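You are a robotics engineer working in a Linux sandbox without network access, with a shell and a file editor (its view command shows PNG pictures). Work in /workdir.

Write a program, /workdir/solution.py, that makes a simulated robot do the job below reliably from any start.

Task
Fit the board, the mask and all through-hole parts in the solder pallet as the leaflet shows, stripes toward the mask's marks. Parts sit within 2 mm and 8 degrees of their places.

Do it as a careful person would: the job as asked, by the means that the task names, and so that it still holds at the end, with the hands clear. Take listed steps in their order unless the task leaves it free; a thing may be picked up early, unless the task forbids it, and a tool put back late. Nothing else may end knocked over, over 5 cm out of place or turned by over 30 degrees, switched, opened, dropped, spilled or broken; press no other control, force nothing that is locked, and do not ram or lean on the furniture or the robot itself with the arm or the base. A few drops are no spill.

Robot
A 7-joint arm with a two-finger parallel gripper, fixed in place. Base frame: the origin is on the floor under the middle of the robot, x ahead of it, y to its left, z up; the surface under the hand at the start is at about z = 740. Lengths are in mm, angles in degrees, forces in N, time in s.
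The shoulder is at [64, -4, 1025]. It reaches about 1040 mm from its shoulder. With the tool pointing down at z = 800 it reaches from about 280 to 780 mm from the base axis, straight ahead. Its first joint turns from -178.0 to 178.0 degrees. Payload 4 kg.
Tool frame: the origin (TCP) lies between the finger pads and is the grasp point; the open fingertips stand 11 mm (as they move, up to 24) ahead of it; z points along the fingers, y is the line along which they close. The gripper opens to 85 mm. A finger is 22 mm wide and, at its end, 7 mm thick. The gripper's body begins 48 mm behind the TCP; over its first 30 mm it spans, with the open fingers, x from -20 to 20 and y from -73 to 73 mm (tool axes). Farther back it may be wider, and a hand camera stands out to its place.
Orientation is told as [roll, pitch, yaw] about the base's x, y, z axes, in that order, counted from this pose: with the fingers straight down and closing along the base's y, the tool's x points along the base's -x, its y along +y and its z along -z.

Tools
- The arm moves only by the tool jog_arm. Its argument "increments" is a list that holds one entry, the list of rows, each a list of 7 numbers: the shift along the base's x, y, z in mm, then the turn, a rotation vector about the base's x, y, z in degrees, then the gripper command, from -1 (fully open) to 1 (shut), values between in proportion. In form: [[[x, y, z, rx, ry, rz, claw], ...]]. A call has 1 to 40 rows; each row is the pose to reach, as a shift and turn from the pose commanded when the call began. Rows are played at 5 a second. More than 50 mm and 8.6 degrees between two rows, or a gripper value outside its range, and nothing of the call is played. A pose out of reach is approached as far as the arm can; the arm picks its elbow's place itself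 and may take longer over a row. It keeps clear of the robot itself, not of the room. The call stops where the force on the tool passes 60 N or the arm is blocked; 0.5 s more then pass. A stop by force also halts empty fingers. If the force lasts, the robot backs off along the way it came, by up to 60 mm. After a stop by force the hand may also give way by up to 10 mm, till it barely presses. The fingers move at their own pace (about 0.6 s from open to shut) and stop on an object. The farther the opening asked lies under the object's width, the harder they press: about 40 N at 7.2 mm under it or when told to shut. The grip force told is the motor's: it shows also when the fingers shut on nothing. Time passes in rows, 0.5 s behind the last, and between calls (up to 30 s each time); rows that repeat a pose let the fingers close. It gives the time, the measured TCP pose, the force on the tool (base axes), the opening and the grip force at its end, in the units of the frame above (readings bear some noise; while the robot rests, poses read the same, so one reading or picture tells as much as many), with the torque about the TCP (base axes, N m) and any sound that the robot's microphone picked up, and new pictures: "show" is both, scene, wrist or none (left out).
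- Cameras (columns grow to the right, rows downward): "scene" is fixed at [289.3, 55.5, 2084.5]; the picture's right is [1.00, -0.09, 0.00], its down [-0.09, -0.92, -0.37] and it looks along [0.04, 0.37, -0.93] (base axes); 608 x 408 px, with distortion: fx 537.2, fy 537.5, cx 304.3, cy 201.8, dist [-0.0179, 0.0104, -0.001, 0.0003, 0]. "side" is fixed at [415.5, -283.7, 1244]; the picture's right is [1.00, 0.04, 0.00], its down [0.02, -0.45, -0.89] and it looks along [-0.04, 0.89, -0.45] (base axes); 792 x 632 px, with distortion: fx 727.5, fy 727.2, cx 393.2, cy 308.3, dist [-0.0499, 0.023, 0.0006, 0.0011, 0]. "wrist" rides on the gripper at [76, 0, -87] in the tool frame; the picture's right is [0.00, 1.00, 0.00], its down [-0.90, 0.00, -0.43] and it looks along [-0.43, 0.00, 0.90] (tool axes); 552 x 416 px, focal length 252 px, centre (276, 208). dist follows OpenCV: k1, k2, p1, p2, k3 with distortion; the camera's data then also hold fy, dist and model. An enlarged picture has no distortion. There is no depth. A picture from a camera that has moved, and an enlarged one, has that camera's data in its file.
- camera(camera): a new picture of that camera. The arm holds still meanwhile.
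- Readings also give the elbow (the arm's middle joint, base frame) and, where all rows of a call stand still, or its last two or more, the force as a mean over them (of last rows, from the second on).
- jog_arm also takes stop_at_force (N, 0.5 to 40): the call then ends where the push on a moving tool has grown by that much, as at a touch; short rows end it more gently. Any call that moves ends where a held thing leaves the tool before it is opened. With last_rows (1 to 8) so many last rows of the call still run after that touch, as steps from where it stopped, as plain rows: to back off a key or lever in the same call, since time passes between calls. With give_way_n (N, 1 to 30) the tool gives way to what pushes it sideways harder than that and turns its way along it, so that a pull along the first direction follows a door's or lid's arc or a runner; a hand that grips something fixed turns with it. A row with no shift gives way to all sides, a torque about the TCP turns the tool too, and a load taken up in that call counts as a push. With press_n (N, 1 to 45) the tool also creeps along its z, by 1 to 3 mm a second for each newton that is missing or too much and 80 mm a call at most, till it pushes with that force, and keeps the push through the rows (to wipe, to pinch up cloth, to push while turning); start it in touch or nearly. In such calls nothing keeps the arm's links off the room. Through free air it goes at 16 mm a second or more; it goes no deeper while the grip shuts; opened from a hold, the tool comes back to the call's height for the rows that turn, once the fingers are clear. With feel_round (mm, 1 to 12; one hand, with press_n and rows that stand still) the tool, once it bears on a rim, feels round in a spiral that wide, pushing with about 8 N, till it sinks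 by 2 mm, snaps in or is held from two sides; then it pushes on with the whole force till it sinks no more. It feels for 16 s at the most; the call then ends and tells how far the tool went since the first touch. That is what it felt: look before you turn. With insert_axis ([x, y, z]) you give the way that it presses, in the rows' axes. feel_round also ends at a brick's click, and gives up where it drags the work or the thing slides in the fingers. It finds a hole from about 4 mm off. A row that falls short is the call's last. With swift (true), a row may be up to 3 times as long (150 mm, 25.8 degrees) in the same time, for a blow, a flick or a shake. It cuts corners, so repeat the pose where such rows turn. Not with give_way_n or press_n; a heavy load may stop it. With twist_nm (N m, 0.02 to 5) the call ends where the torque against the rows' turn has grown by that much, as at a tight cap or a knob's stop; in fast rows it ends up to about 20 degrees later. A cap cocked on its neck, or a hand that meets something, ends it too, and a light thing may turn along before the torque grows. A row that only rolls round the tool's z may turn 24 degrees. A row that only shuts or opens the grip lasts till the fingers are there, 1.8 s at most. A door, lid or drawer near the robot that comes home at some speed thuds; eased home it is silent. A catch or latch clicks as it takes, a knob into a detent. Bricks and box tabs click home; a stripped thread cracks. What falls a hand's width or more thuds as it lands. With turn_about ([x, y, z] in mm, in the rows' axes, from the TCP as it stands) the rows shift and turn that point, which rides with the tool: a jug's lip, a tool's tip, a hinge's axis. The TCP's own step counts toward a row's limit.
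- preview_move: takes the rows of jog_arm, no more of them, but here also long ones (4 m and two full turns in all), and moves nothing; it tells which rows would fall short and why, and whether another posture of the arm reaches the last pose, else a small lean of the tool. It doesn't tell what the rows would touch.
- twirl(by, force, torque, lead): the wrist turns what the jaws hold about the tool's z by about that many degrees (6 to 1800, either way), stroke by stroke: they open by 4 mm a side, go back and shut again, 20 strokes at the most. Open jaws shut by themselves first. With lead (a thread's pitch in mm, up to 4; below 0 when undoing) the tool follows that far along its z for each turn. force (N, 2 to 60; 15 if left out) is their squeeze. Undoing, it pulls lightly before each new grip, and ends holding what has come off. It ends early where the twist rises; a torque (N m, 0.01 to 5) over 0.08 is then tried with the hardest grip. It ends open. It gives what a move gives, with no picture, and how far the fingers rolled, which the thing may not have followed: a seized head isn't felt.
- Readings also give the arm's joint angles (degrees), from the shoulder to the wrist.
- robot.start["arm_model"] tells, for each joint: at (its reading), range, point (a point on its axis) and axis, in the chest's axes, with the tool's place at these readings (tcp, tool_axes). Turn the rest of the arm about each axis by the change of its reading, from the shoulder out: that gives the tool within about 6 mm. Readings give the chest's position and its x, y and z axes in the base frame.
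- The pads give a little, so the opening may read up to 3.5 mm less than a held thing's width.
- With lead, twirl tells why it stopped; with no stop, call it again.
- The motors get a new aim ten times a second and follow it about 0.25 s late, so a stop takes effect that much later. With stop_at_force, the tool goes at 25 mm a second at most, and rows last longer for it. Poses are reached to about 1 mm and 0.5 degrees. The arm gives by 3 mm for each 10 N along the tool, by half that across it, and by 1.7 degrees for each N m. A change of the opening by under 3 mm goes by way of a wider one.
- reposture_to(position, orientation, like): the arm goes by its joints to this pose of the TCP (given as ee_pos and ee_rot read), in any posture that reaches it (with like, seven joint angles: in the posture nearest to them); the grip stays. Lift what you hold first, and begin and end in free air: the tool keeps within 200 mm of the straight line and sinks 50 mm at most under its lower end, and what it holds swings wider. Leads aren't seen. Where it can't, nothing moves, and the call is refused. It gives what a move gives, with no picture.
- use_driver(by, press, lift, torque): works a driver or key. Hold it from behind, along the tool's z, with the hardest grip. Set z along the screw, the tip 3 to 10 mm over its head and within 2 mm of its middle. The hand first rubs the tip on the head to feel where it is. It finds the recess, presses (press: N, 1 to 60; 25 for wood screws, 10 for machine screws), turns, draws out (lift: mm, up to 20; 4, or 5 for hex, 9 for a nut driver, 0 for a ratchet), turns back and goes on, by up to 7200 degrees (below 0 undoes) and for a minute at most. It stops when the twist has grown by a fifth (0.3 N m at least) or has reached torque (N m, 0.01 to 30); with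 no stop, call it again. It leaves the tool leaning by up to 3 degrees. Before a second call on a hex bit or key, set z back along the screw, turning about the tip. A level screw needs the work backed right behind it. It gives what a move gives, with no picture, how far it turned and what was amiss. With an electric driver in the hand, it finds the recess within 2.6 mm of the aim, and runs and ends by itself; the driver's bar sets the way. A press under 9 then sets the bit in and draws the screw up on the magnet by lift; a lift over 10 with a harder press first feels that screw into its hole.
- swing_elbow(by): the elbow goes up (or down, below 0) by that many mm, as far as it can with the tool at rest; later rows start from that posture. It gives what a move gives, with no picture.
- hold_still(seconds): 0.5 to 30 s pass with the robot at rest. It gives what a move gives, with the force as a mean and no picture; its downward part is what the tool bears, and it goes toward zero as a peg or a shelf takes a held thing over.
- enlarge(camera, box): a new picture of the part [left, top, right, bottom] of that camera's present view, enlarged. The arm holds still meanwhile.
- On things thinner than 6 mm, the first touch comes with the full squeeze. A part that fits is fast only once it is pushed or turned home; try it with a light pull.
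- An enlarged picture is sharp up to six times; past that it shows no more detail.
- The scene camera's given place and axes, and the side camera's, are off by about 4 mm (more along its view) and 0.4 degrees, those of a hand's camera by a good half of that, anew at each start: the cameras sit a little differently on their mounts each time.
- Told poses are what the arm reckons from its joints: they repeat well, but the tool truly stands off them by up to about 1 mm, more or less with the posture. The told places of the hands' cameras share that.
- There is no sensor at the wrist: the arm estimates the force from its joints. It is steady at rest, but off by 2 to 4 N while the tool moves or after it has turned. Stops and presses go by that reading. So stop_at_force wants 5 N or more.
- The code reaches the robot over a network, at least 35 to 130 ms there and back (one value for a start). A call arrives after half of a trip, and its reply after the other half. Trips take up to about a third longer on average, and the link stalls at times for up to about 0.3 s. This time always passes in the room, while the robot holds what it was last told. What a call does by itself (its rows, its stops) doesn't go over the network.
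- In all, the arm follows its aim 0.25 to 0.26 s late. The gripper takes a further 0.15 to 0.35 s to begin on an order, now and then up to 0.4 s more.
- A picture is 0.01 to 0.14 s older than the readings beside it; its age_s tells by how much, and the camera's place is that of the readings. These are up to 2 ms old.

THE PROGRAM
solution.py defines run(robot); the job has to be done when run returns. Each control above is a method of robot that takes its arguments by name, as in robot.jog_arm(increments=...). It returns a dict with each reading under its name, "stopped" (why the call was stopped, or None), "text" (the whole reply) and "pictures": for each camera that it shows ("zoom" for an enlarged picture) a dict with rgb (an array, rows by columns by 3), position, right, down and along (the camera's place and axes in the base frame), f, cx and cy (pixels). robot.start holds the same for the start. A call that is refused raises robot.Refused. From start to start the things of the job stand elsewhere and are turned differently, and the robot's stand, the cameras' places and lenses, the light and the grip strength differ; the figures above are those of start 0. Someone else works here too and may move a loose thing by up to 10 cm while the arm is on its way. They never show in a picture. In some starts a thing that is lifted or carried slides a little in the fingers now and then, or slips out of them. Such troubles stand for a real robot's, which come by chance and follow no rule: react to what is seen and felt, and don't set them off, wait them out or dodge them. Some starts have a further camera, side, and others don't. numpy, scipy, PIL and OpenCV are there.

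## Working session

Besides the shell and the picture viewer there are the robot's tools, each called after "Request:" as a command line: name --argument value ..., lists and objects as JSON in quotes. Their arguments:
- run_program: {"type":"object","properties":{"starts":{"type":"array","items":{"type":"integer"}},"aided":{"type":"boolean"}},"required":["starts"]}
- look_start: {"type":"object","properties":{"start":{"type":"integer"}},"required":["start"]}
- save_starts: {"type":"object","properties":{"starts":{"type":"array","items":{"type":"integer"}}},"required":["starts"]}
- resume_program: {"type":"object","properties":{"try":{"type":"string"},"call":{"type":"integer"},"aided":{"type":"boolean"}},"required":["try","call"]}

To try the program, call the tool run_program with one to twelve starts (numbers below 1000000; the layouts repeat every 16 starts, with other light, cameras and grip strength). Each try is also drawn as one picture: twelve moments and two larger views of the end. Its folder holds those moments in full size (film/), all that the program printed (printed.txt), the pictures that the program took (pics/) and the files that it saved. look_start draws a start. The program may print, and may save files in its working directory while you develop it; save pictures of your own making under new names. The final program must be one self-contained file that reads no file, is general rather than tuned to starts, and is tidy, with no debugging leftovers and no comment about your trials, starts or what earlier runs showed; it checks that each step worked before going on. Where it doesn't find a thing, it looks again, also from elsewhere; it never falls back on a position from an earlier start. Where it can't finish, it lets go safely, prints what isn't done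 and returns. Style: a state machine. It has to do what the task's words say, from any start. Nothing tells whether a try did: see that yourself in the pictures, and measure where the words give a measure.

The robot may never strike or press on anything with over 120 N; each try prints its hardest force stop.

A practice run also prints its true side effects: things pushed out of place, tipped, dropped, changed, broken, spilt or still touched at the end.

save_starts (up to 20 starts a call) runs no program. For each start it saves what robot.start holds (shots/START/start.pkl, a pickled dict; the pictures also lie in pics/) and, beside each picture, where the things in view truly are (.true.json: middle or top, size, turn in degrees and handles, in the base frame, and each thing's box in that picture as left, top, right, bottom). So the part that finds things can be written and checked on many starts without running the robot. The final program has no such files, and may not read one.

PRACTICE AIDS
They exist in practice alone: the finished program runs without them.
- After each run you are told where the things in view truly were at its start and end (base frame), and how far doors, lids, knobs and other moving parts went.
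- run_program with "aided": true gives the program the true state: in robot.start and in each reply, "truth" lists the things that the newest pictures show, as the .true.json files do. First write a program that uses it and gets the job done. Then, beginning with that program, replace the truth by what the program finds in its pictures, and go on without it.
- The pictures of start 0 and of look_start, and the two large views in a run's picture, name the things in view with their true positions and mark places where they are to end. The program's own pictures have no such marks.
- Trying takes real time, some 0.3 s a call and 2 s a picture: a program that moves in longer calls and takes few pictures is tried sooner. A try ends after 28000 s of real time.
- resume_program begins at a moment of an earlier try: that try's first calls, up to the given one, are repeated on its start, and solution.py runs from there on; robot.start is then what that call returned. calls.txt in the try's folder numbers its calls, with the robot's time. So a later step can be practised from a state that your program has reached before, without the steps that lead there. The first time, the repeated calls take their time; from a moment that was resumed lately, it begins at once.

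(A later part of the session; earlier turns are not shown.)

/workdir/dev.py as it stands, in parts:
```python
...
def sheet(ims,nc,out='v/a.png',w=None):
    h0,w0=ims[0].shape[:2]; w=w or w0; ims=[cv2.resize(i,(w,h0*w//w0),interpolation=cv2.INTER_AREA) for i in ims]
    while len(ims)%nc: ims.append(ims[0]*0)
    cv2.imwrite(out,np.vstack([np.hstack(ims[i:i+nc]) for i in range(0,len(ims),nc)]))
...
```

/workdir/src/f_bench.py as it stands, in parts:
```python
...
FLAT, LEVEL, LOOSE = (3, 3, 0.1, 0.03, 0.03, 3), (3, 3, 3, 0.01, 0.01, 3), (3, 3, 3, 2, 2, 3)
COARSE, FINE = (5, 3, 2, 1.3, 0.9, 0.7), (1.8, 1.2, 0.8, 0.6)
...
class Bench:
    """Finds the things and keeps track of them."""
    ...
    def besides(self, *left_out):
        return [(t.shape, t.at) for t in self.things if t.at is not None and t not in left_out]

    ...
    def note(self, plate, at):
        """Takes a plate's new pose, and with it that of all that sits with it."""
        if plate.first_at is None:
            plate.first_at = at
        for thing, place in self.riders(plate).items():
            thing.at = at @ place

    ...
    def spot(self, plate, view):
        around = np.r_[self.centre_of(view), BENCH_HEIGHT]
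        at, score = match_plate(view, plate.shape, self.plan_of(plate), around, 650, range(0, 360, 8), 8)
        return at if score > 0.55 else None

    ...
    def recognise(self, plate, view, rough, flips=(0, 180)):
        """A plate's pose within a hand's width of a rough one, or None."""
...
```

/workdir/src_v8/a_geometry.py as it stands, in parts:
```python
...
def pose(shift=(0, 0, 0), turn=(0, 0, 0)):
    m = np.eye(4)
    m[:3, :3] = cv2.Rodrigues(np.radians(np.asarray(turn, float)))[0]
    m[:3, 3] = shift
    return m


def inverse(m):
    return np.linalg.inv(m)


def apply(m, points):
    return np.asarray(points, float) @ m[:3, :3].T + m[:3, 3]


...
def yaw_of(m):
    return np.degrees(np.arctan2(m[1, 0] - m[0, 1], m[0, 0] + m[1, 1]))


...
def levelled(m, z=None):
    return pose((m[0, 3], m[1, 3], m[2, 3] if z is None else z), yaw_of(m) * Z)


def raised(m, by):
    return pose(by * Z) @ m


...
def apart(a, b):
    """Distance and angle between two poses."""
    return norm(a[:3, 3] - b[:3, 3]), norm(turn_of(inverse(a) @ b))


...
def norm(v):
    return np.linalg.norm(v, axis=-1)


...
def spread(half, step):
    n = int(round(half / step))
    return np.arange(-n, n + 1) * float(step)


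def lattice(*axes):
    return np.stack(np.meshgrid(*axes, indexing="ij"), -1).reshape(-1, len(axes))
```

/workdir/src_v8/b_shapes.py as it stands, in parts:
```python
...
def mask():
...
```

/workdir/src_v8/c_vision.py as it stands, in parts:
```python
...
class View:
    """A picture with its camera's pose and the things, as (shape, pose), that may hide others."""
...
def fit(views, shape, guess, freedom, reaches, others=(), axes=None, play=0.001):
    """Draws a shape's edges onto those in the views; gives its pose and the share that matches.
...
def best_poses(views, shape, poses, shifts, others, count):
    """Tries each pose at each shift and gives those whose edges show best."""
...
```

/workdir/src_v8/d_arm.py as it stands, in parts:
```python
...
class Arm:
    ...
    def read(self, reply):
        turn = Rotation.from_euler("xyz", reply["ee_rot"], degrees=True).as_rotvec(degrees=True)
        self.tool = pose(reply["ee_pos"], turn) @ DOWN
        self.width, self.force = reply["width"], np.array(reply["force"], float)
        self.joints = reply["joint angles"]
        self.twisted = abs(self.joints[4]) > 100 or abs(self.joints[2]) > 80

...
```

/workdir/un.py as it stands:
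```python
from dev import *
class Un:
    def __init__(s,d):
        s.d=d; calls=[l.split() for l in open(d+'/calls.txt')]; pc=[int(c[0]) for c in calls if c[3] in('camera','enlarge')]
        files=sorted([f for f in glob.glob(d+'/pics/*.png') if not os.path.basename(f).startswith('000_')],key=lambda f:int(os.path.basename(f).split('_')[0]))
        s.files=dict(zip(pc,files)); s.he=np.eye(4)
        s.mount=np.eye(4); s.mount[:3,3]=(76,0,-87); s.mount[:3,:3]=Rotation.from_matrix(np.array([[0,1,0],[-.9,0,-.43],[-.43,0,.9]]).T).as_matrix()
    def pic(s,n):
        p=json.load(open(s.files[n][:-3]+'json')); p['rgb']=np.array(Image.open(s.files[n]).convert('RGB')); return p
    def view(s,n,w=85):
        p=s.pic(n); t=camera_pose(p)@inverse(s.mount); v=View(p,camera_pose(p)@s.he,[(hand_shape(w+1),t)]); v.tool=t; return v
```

```bash
cd /workdir && cat > t46.py <<'E'
from un import *
ims=[]
for d in sorted(glob.glob('runs/035_*')):
    c=[l.split() for l in open(d+'/calls.txt')]; s=''.join({'jog_arm':'j','camera':'C','enlarge':'e'}.get(x[3],x[3][0].upper()) for x in c)
    k=s.rindex('jCeejCee'); u=Un(d); b=Bench(None); b.calibrated=False
    for t in b.things: t.fitted=t is not b.tray
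    w=u.view(k+2); rough=b.spot(b.mask,w); b.note(b.mask,rough); M=b.recognise(b.mask,w,levelled(rough,751.5),(0,)); b.note(b.mask,M)
    vs=[]
    for n in (k+4,k+8):
        v=u.view(n); st=best_poses([v],b.mask.shape,[M],lattice(spread(6,1),spread(6,1),spread(4,2)),b.besides(b.mask),1)[0]
        at,sh=fit([v],b.mask.shape,st,LOOSE,COARSE,b.besides(b.mask)); vs.append(View(u.pic(n),M@inverse(at)@v.camera))
    out=[]
    for p in b.parts[-3:]:
        at,sh=max((fit(vs,p.shape,raised(p.at,z),(3,3,3,3,3,5),COARSE[2:],b.besides(p)) for z in (0,2,4)),key=lambda r:r[1])
        out.append(f'{norm(apply(at,p.shape.middle)-p.middle):.1f}mm {apart(at,p.at)[1]:.1f}deg {sh:.2f}')
    print(d[-5:],out,'| extra:',[(m.start()+1,m.end()) for m in re.finditer(r'(j+S?j*e){4,}',s)])
    im=cv2.resize(cv2.imread(u.files[k+4]),(736,555)); cv2.putText(im,d[-5:],(4,40),0,1.4,(255,0,255),3); ims.append(im)
sheet(ims,4,out='v/fin_all.png',w=440)
E
python3 t46.py
```

```text
70001 ['0.3mm 0.7deg 0.83', '0.3mm 1.3deg 0.83', '0.5mm 1.8deg 0.85'] | extra: [(99, 114), (123, 136), (143, 161), (169, 186), (448, 455)]
70102 ['0.5mm 1.2deg 0.85', '0.7mm 2.4deg 0.86', '0.6mm 1.9deg 0.87'] | extra: [(63, 70), (81, 88)]
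70203 ['0.5mm 1.2deg 0.86', '0.6mm 1.1deg 0.84', '0.6mm 0.9deg 0.88'] | extra: [(205, 220), (229, 243), (250, 268), (275, 294), (456, 463)]
70300 ['0.6mm 0.9deg 0.86', '0.5mm 1.1deg 0.86', '0.6mm 1.1deg 0.88'] | extra: [(356, 363)]
70400 ['0.5mm 1.0deg 0.82', '0.5mm 1.4deg 0.82', '0.7mm 1.7deg 0.84'] | extra: []Traceback (most recent call last):
  File "/workdir/t46.py", line 7, in <module>
    w=u.view(k+2); rough=b.spot(b.mask,w); b.note(b.mask,rough); M=b.recognise(b.mask,w,levelled(rough,751.5),(0,)); b.note(b.mask,M)
                                           ~~~~~~^^^^^^^^^^^^^^
  File "<string>", line 1457, in note
ValueError: matmul: Input operand 0 does not have enough dimensions (has 0, gufunc core with signature (n?,k),(k,m?)->(n?,m?) requires 1)
```

View /workdir/v/fin_all.png

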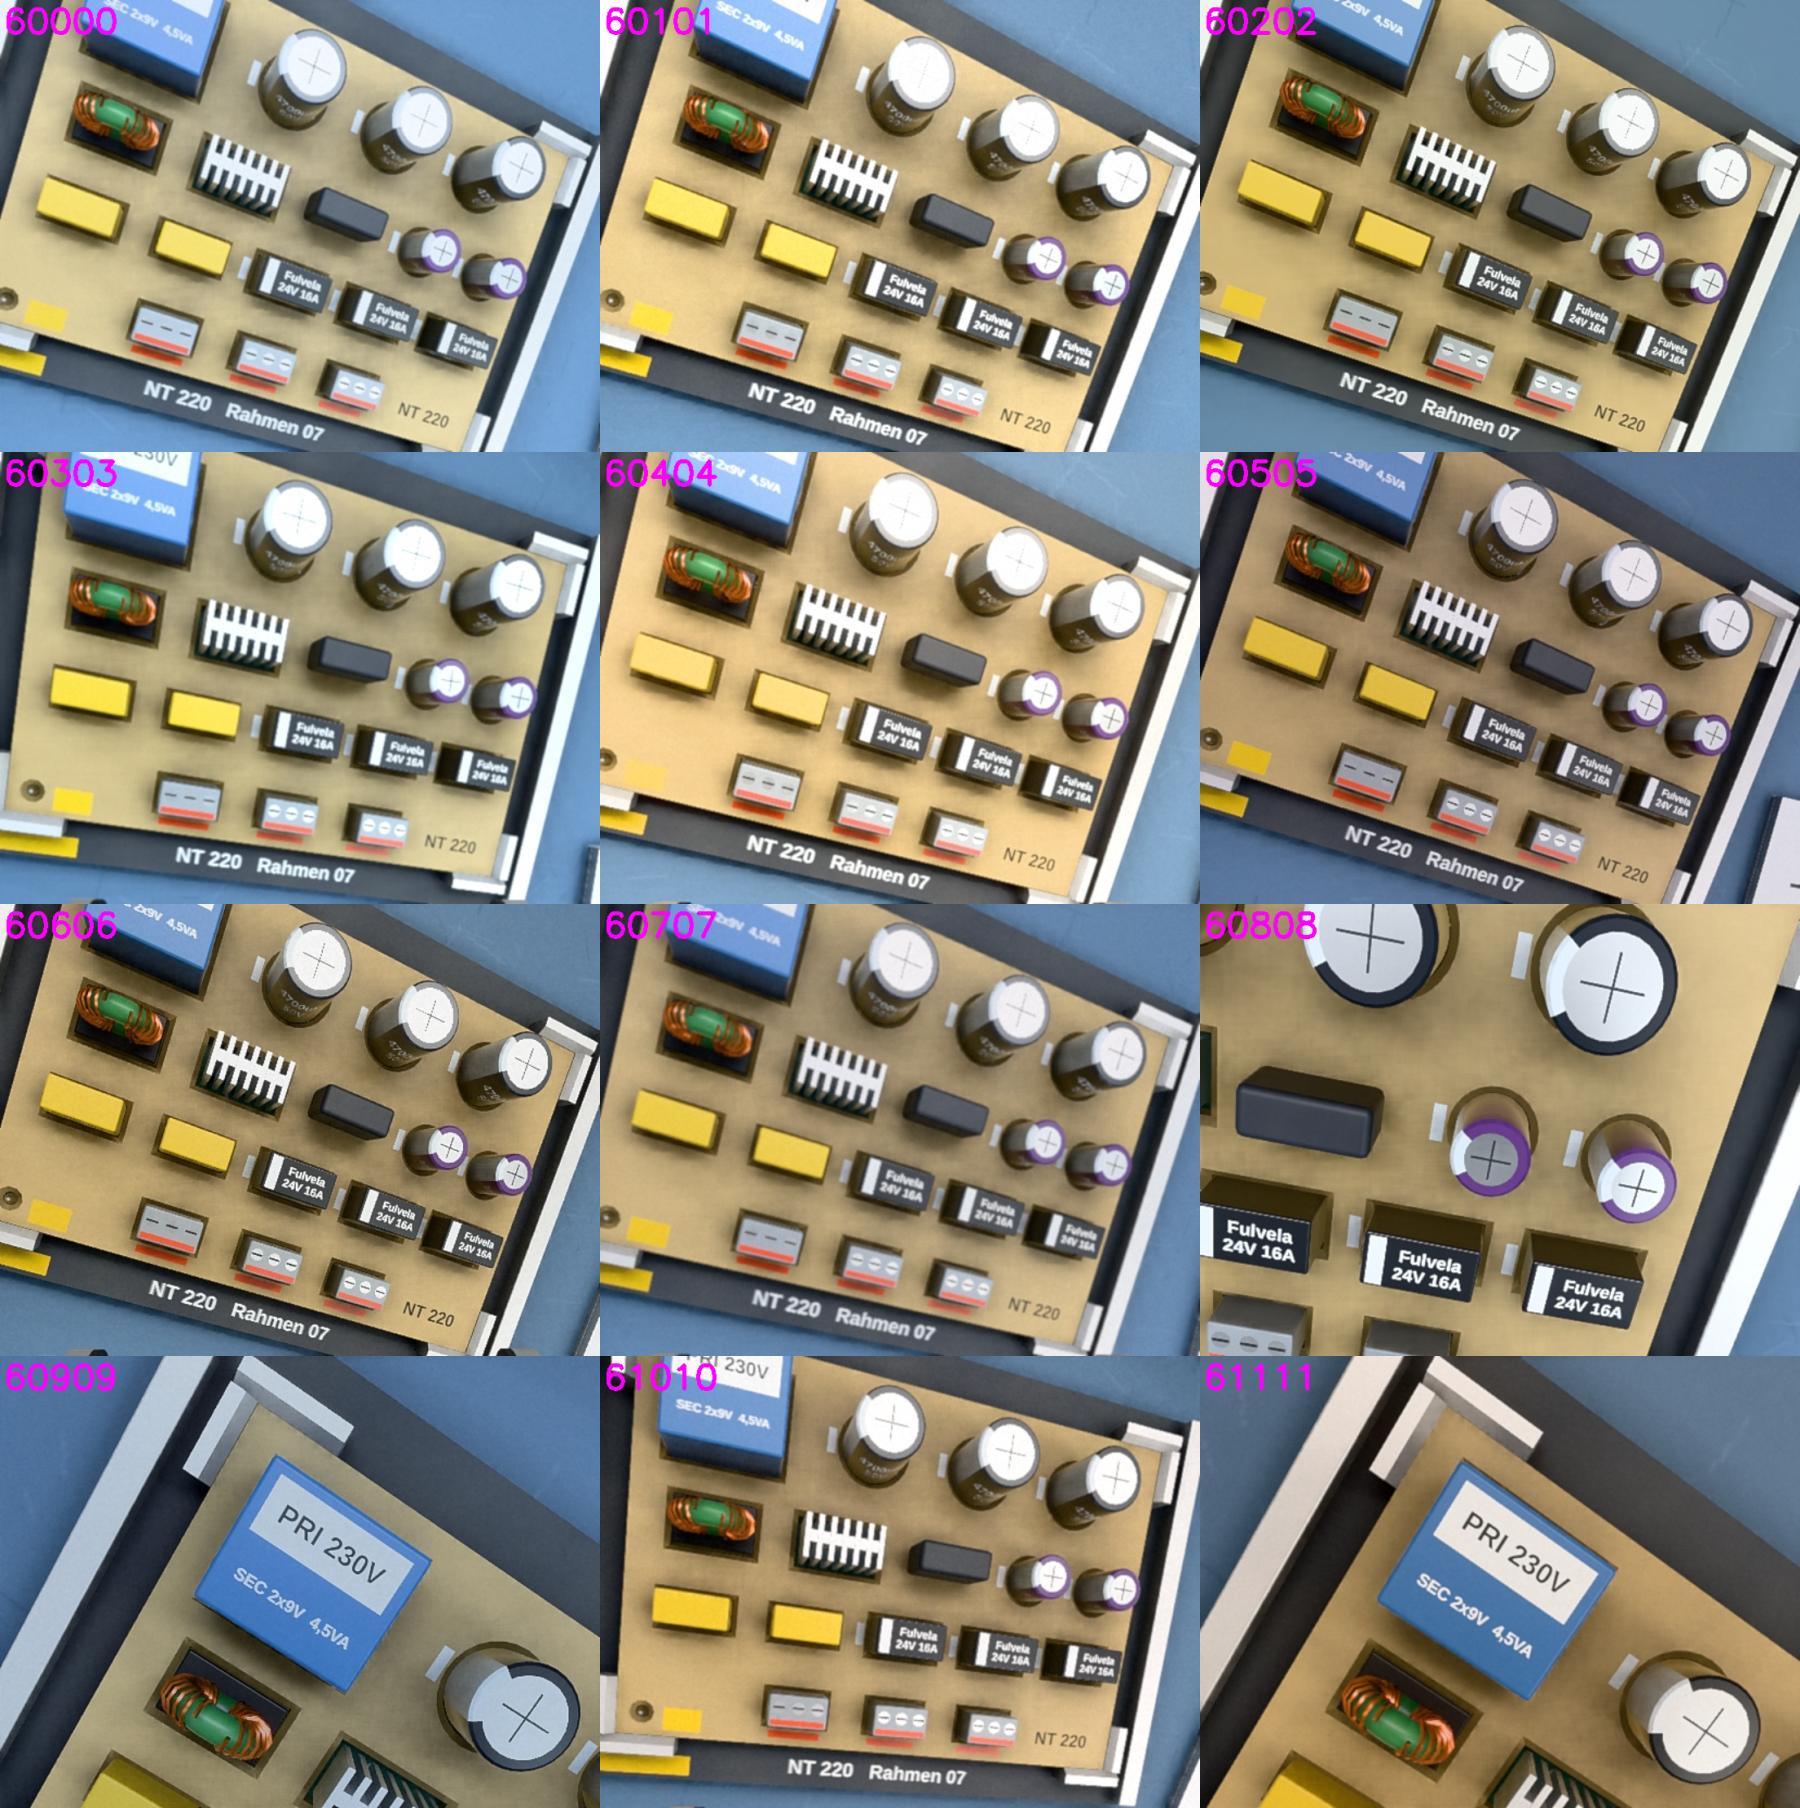

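```bash
cd /workdir && cat t46.py && cmp solution.py final_v8.py && ls runs | tail -15 && cat cs.py
```

```text
from un import *
ims=[]
for d in sorted(glob.glob('runs/035_*')):
    c=[l.split() for l in open(d+'/calls.txt')]; s=''.join({'jog_arm':'j','camera':'C','enlarge':'e'}.get(x[3],x[3][0].upper()) for x in c)
    k=s.rindex('jCeejCee'); u=Un(d); b=Bench(None); b.calibrated=False
    for t in b.things: t.fitted=t is not b.tray
    w=u.view(k+2); rough=b.spot(b.mask,w); b.note(b.mask,rough); M=b.recognise(b.mask,w,levelled(rough,751.5),(0,)); b.note(b.mask,M)
    vs=[]
    for n in (k+4,k+8):
        v=u.view(n); st=best_poses([v],b.mask.shape,[M],lattice(spread(6,1),spread(6,1),spread(4,2)),b.besides(b.mask),1)[0]
        at,sh=fit([v],b.mask.shape,st,LOOSE,COARSE,b.besides(b.mask)); vs.append(View(u.pic(n),M@inverse(at)@v.camera))
    out=[]
    for p in b.parts[-3:]:
        at,sh=max((fit(vs,p.shape,raised(p.at,z),(3,3,3,3,3,5),COARSE[2:],b.besides(p)) for z in (0,2,4)),key=lambda r:r[1])
        out.append(f'{norm(apply(at,p.shape.middle)-p.middle):.1f}mm {apart(at,p.at)[1]:.1f}deg {sh:.2f}')
    print(d[-5:],out,'| extra:',[(m.start()+1,m.end()) for m in re.finditer(r'(j+S?j*e){4,}',s)])
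    im=cv2.resize(cv2.imread(u.files[k+4]),(736,555)); cv2.putText(im,d[-5:],(4,40),0,1.4,(255,0,255),3); ims.append(im)
sheet(ims,4,out='v/fin_all.png',w=440)
034_start60303
034_start60404
034_start60808
035_start70001
035_start70102
035_start70203
035_start70300
035_start70400
035_start70501
035_start70602
035_start70703
035_start70804
035_start70905
035_start71006
035_start71112
# contact sheet of an unlogged run: cs.py dir first last ncols width
import sys,glob,os,cv2
from dev import sheet
d=sys.argv[1]; calls=[l.split() for l in open(d+'/calls.txt')]; pc=[c for c in calls if c[3] in('camera','enlarge')]
files=sorted([f for f in glob.glob(d+'/pics/*.png') if not os.path.basename(f).startswith('000_')],key=lambda f:int(os.path.basename(f).split('_')[0]))
ims=[]
for c,f in zip(pc,files):
    if int(sys.argv[2])<=int(c[0])<=int(sys.argv[3]):
        im=cv2.resize(cv2.imread(f),(552,416)); cv2.putText(im,f'{c[0]} {c[1]}',(4,40),0,1.4,(255,0,255),3); ims.append(im)
print(len(ims)); sheet(ims,int(sys.argv[4]),w=int(sys.argv[5]))
```

```bash
cd /workdir && cat un.py && grep -n "def spot" -A45 solution.py && grep -n "def match_plate" -A40 solution.py && grep -n "def recognise" -A40 solution.py && grep -n "^def pose\|^def levelled\|^def flat" -A8 solution.py
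```

```text
from dev import *
class Un:
    def __init__(s,d):
        s.d=d; calls=[l.split() for l in open(d+'/calls.txt')]; pc=[int(c[0]) for c in calls if c[3] in('camera','enlarge')]
        files=sorted([f for f in glob.glob(d+'/pics/*.png') if not os.path.basename(f).startswith('000_')],key=lambda f:int(os.path.basename(f).split('_')[0]))
        s.files=dict(zip(pc,files)); s.he=np.eye(4)
        s.mount=np.eye(4); s.mount[:3,3]=(76,0,-87); s.mount[:3,:3]=Rotation.from_matrix(np.array([[0,1,0],[-.9,0,-.43],[-.43,0,.9]]).T).as_matrix()
    def pic(s,n):
        p=json.load(open(s.files[n][:-3]+'json')); p['rgb']=np.array(Image.open(s.files[n]).convert('RGB')); return p
    def view(s,n,w=85):
        p=s.pic(n); t=camera_pose(p)@inverse(s.mount); v=View(p,camera_pose(p)@s.he,[(hand_shape(w+1),t)]); v.tool=t; return v
1502:    def spot(self, plate, view):
1503-        around = np.r_[self.centre_of(view), BENCH_HEIGHT]
1504-        at, score = match_plate(view, plate.shape, self.plan_of(plate), around, 650, range(0, 360, 8), 8)
1505-        return at if score > 0.55 else None
1506-
1507-    @staticmethod
1508-    def centre_of(view):
1509-        along = view.camera[:3, 2]
1510-        return (view.eye + along * (BENCH_HEIGHT - view.eye[2]) / along[2])[:2]
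1511-
1512-    def sightings(self, plate):
1513-        """Rough poses of a plate: the last one known, then those seen with the arm in other places."""
1514-        if plate.at is not None:
1515-            yield plate.at
1516-        for direction in (None, 15, 80, 50):
1517-            if direction is not None:
1518-                self.arm.park(direction)
1519-            for look in (self.arm.overview, self.arm.look):
1520-                at = self.spot(plate, look())
1521-                if at is not None:
1522-                    yield at
1523-
1524-    def view_of(self, at, distance=235):
1525-        """A view of a plate at this pose, taken in the arm's usual posture, where its readings are truest."""
1526-        arm, swing = self.arm, wrapped(yaw_of(at) + 90 - bearing(at[:3, 3] - SHOULDER), 180)
1527-        vantage = arm.vantage(at[:3, 3], distance, swing)
1528-        arm.travel(vantage)
1529-        if arm.twisted:
1530-            arm.unwind()
1531-            arm.travel(vantage)
1532-        return arm.look()
1533-
1534-    def recognise(self, plate, view, rough, flips=(0, 180)):
1535-        """A plate's pose within a hand's width of a rough one, or None."""
1536-        shape, plan = plate.shape, self.plan_of(plate)
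1537-        depth, freedom = (0, FLAT) if self.height_known(plate) else (15, LOOSE)
1538-        options = []
1539-        for flip in flips:
1540-            at, score = match_plate(view, shape, plan, rough[:3, 3], 130, yaw_of(rough) + flip + spread(45, 5), 4)
1541-            at, score = match_plate(view, shape, plan, at[:3, 3], 10, yaw_of(at) + spread(4, 1), 2)
1542-            others = self.surroundings(plate, at)
1543-            shifts = lattice(spread(9, 1.5), spread(9, 1.5), spread(depth, 2.5)) @ (X, Y, unit(view.eye - at[:3, 3]))
1544-            at = best_poses([view], shape, [at @ pose(turn=yaw * Z) for yaw in spread(3, 0.75)], shifts, others, 1)[0]
1545-            at, share = fit([view], shape, at, freedom, COARSE[2:], others)
1546-            striped = stripe_turned(view, shape, at, others)
1547-            if (striped is None or striped is at) and is_pinned(view, shape, at, others):
621:def match_plate(view, shape, plan, around, half, yaws, pixel):
622-    """Searches a square of the bench for a flat thing with this plan; gives its pose and the match, up to 1."""
623-    template = vivid(toned(top_view(shape, plan, pixel)))
624-    rows, columns = template.shape[:2]
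625-    xs = spread(half + columns // 2 * pixel, pixel)
626-    ys = spread(half + rows // 2 * pixel, pixel)
627-    radius = np.hypot(xs[-1], ys[-1])
628-    span = spread(radius, pixel / 2)
629-    ground = lattice(span, span, [shape.size[2]]) + around
630-    plan = vivid(view.colours(ground)).reshape(len(span), len(span), 3)
631-    coarse = ground.reshape(len(span), len(span), 3)[::4, ::4]
632-    shown = view.shows(coarse.reshape(-1, 3)).reshape(coarse.shape[:2])
633-    if not shown.any():
634-        return pose(around), 0
635-    shown = np.kron(shown, np.ones((4, 4), bool))[:len(span), :len(span)]
636-    plan[~shown] = plan[shown].mean(0)
637-    plan = cv2.GaussianBlur(plan, (0, 0), 0.8)
638-    cells = lattice(ys, xs, [0])[:, [1, 0, 2]]
639-    best = pose(around), -1
640-    for yaw in yaws:
641-        where = (apply(pose(turn=yaw * Z), cells)[:, 1::-1] - span[0]) / (pixel / 2)
642-        image = lookup(plan, where).reshape(len(ys), len(xs), 3)
643-        _, score, _, (u, v) = cv2.minMaxLoc(cv2.matchTemplate(image, template, cv2.TM_CCOEFF_NORMED))
644-        if score > best[1]:
645-            best = pose(around, yaw * Z) @ pose((xs[u + columns // 2], ys[v + rows // 2], 0)), score
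646-    return best
647-
648-
649-def fit(views, shape, guess, freedom, reaches, others=(), axes=None, play=0.001):
650-    """Draws a shape's edges onto those in the views; gives its pose and the share that matches.
651-
652-    freedom holds the likely errors of the guess: three shifts of the shape's middle and three
653-    turns, along the given axes or those of the base. play is how far each camera's place may yield.
654-    """
655-    axes = np.eye(3) if axes is None else axes[:3, :3]
656-    stiffness = np.kron(np.eye(2), axes.T) / np.array(freedom, float)[:, None]
657-    stiffness = block_diag(stiffness.T @ stiffness, np.eye(3 * len(views)) / play ** 2)
658-    at, share, shifts = guess, 0, np.zeros((len(views), 3))
659-    for reach in reaches:
660-        middle = apply(at, shape.middle)
661-        jacobians, offsets, weights, expected, slacks = [], [], [], [], []
1534:    def recognise(self, plate, view, rough, flips=(0, 180)):
1535-        """A plate's pose within a hand's width of a rough one, or None."""
1536-        shape, plan = plate.shape, self.plan_of(plate)
1537-        depth, freedom = (0, FLAT) if self.height_known(plate) else (15, LOOSE)
1538-        options = []
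1539-        for flip in flips:
1540-            at, score = match_plate(view, shape, plan, rough[:3, 3], 130, yaw_of(rough) + flip + spread(45, 5), 4)
1541-            at, score = match_plate(view, shape, plan, at[:3, 3], 10, yaw_of(at) + spread(4, 1), 2)
1542-            others = self.surroundings(plate, at)
1543-            shifts = lattice(spread(9, 1.5), spread(9, 1.5), spread(depth, 2.5)) @ (X, Y, unit(view.eye - at[:3, 3]))
1544-            at = best_poses([view], shape, [at @ pose(turn=yaw * Z) for yaw in spread(3, 0.75)], shifts, others, 1)[0]
1545-            at, share = fit([view], shape, at, freedom, COARSE[2:], others)
1546-            striped = stripe_turned(view, shape, at, others)
1547-            if (striped is None or striped is at) and is_pinned(view, shape, at, others):
1548-                options.append((share + score, share, at))
1549-        _, share, at = max(options, key=lambda option: option[0], default=(0, 0, None))
1550-        return at if share > MATCH else None
1551-
1552-    def locate_plate(self, plate):
1553-        for rough in self.sightings(plate):
1554-            for _ in range(3):
1555-                view = self.view_of(rough)
1556-                at = self.recognise(plate, view, rough)
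1557-                loose = plate in (self.board, self.mask)
1558-                if at is None or tilt_of(at) > (1 if loose else 3) or loose and abs(at[2, 3] - BENCH_HEIGHT) > 3:
1559-                    if loose and self.identify(plate, rough[:3, 3]):
1560-                        return True
1561-                    break
1562-                if apart(at, rough)[0] < 30:
1563-                    self.note(plate, self.steadied(plate, view, at))
1564-                    return True
1565-                rough = levelled(at, rough[2, 3])
1566-        return False
1567-
1568-    def views_of(self, point, distance, zoom=None):
1569-        """Views of a point from four sides, as far as the arm can get there."""
1570-        arm, views = self.arm, []
1571-        arm.withdraw()
1572-        for lean, sideways in ((20, -32), (-10, 0), (20, 32), (40, 0)):
1573-            tools = [arm.vantage(point, distance, 0, lean + more, sideways) for more in (0, 15, 30, 45)]
1574-            tools = [tool for tool in tools if intrusion(tool, self.fence) == 0 and 330 < stretch(tool) < 700]
26:def pose(shift=(0, 0, 0), turn=(0, 0, 0)):
27-    m = np.eye(4)
28-    m[:3, :3] = cv2.Rodrigues(np.radians(np.asarray(turn, float)))[0]
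29-    m[:3, 3] = shift
30-    return m
31-
32-
33-def inverse(m):
34-    return np.linalg.inv(m)
--
53:def levelled(m, z=None):
54-    return pose((m[0, 3], m[1, 3], m[2, 3] if z is None else z), yaw_of(m) * Z)
55-
56-
57-def raised(m, by):
58-    return pose(by * Z) @ m
59-
60-
61-def turned(m, turn, about):
```

```bash
cd /workdir && python3 - <<'E'
s=open('t46.py').read()
s=s.replace("w=u.view(k+2); rough=b.spot(b.mask,w); b.note(b.mask,rough); M=b.recognise(b.mask,w,levelled(rough,751.5),(0,)); b.note(b.mask,M)",
"""w=u.view(k+2); seed={'70501':(306,584,-45),'70602':(295,595,-45),'70703':(340,635,-36),'70804':(296,578,-41),'70905':(369,637,-49),'71006':(311,583,-45),'71112':(330,612,-39)}.get(d[-5:])
    rough=pose((seed[0],seed[1],751.5),seed[2]*Z) if seed else b.spot(b.mask,w)
    b.note(b.mask,rough); M=b.recognise(b.mask,w,levelled(rough,751.5),(0,180))
    print(d[-5:],'k',k,'of',len(s),None if M is None else (M[:3,3].round(1),round(yaw_of(M),1)))
    if M is None:
        im=cv2.resize(cv2.imread(u.files[k+4]),(736,555)); cv2.putText(im,d[-5:]+' ?',(4,40),0,1.4,(255,0,255),3); ims.append(im); continue
    b.note(b.mask,M)""")
open('t46.py','w').write(s)
E
rm -f v/fin_all.png; python3 t46.py; ls -l v/fin_all.png
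```

```text
70001 k 439 of 457 (array([356.4, 651.1, 755.1]), np.float64(-49.6))
70001 ['0.3mm 0.7deg 0.83', '0.3mm 1.3deg 0.83', '0.5mm 1.8deg 0.85'] | extra: [(99, 114), (123, 136), (143, 161), (169, 186), (448, 455)]
70102 k 413 of 423 (array([351.9, 619. , 751.3]), np.float64(-42.7))
70102 ['0.5mm 1.2deg 0.85', '0.7mm 2.4deg 0.86', '0.6mm 1.9deg 0.87'] | extra: [(63, 70), (81, 88)]
70203 k 447 of 465 (array([312.3, 604.4, 753.6]), np.float64(-55.8))
70203 ['0.5mm 1.2deg 0.86', '0.6mm 1.1deg 0.84', '0.6mm 0.9deg 0.88'] | extra: [(205, 220), (229, 243), (250, 268), (275, 294), (456, 463)]
70300 k 347 of 365 (array([312.6, 616. , 749.6]), np.float64(-52.5))
70300 ['0.6mm 0.9deg 0.86', '0.5mm 1.1deg 0.86', '0.6mm 1.1deg 0.88'] | extra: [(356, 363)]
70400 k 350 of 360 (array([340.5, 609.6, 752.3]), np.float64(-46.7))
70400 ['0.5mm 1.0deg 0.82', '0.5mm 1.4deg 0.82', '0.7mm 1.7deg 0.84'] | extra: []
70501 k 432 of 450 (array([309.8, 581.3, 754.9]), np.float64(-45.0))
70501 ['0.5mm 1.0deg 0.80', '0.6mm 1.9deg 0.83', '0.5mm 1.6deg 0.83'] | extra: [(193, 208), (217, 228), (235, 254), (441, 448)]
70602 k 357 of 367 (array([294.9, 594.7, 755. ]), np.float64(-45.2))
70602 ['0.5mm 0.9deg 0.80', '0.7mm 1.3deg 0.83', '0.6mm 1.9deg 0.85'] | extra: []
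70703 k 355 of 365 (array([341.2, 633.5, 746.1]), np.float64(-36.2))
70703 ['0.4mm 0.7deg 0.84', '0.2mm 1.3deg 0.80', '0.3mm 1.3deg 0.86'] | extra: []
70804 k 356 of 366 (array([295.3, 580.9, 753.8]), np.float64(-41.3))
70804 ['0.4mm 1.2deg 0.84', '0.6mm 2.1deg 0.85', '0.7mm 2.5deg 0.87'] | extra: []
70905 k 379 of 389 (array([371.8, 638.2, 755.9]), np.float64(-48.6))
70905 ['0.3mm 1.2deg 0.85', '0.5mm 1.6deg 0.85', '0.3mm 1.8deg 0.88'] | extra: [(60, 69)]
71006 k 352 of 362 (array([310.3, 583.1, 754.8]), np.float64(-44.7))
71006 ['0.5mm 0.8deg 0.84', '0.7mm 2.1deg 0.86', '0.6mm 2.2deg 0.86'] | extra: []
71112 k 398 of 408 (array([329.5, 612.3, 754.5]), np.float64(-39.5))
71112 ['0.5mm 1.0deg 0.86', '0.5mm 1.6deg 0.82', '0.4mm 2.0deg 0.87'] | extra: [(195, 214), (329, 344), (353, 364)]
-rw-r--r-- 1 agent agent 2892817 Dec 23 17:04 v/fin_all.png
```

View /workdir/v/fin_all.png

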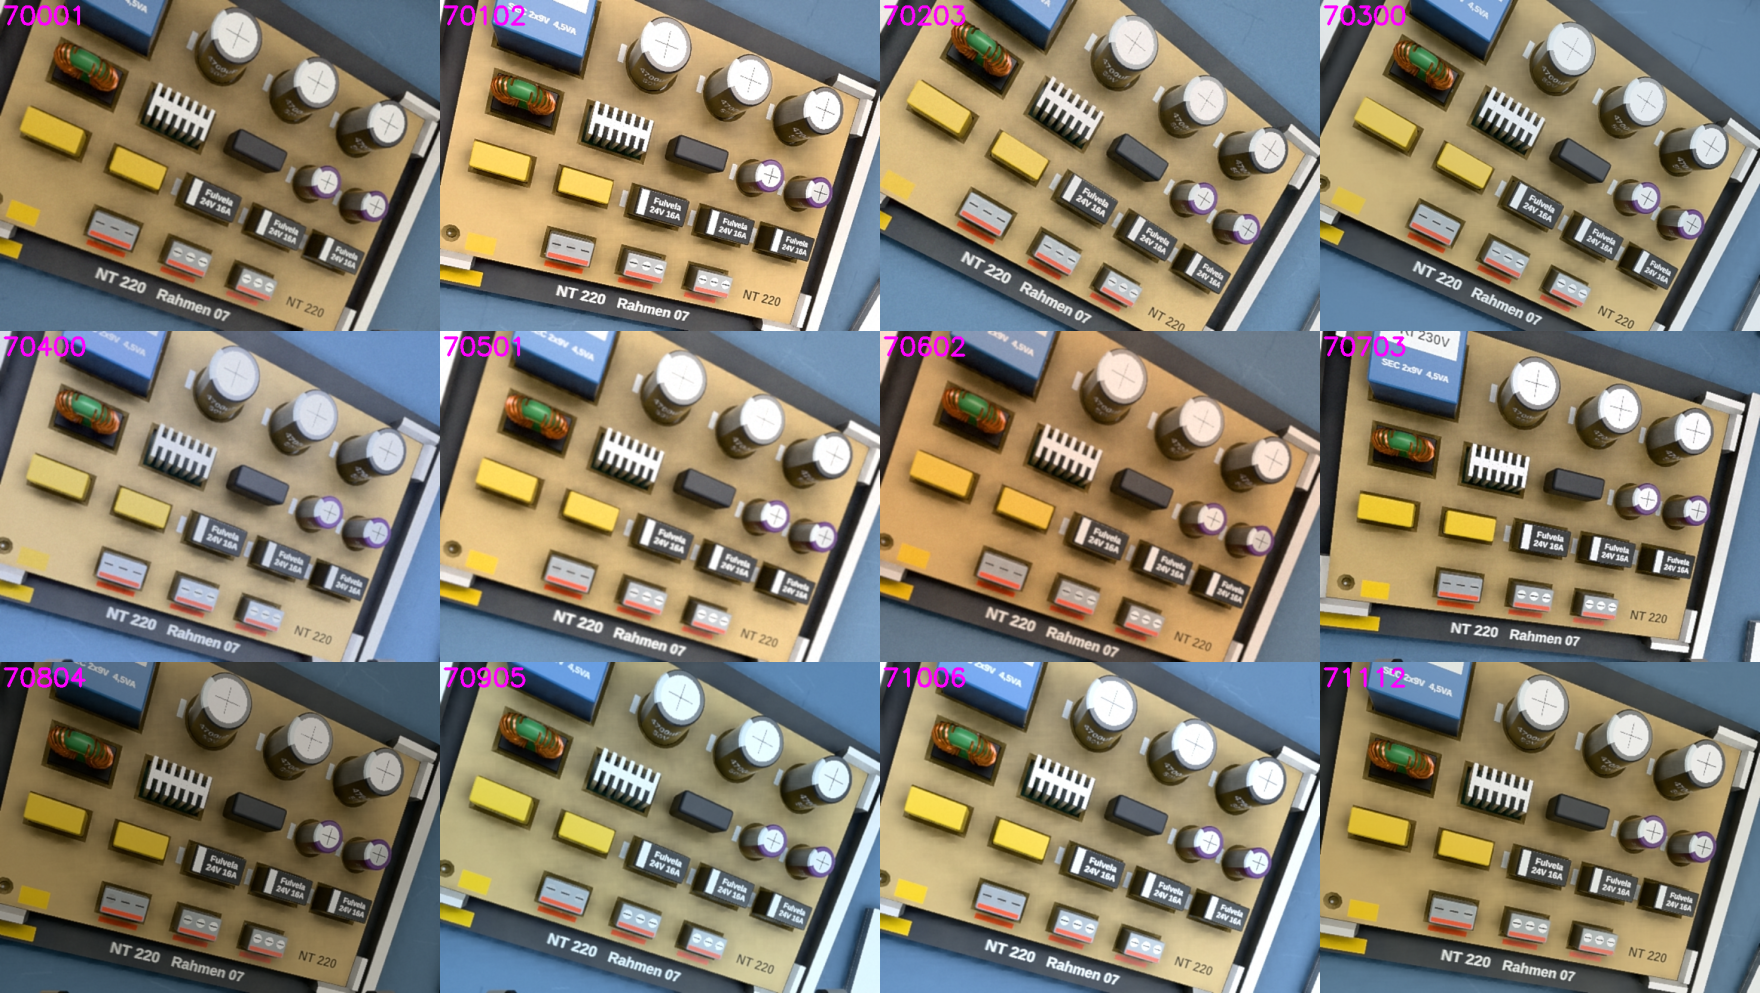

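```bash
cd /workdir && python3 cs.py runs/035_start70001 84 200 7 270 && cp v/a.png v/a1.png; python3 cs.py runs/035_start70102 30 105 7 270 && cp v/a.png v/a2.png; python3 cs.py runs/035_start70203 190 310 7 270 && cp v/a.png v/a3.png; python3 cs.py runs/035_start70501 178 275 7 270 && cp v/a.png v/a4.png; python3 cs.py runs/035_start70905 30 85 6 310 && cp v/a.png v/a5.png; python3 cs.py runs/035_start71112 178 225 6 310 && cp v/a.png v/a6.png;  python3 cs.py runs/035_start71112 312 380 6 310 && cp v/a.png v/a7.png; for d in runs/035_*; do echo $d; cat $d/printed.txt; done
```

```text
42
28
44
38
18
18
29
runs/035_start70001
All is fitted.
runs/035_start70102
All is fitted.
runs/035_start70203
All is fitted.
runs/035_start70300
All is fitted.
runs/035_start70400
All is fitted.
runs/035_start70501
All is fitted.
runs/035_start70602
All is fitted.
runs/035_start70703
All is fitted.
runs/035_start70804
All is fitted.
runs/035_start70905
All is fitted.
runs/035_start71006
All is fitted.
runs/035_start71112
All is fitted.
```

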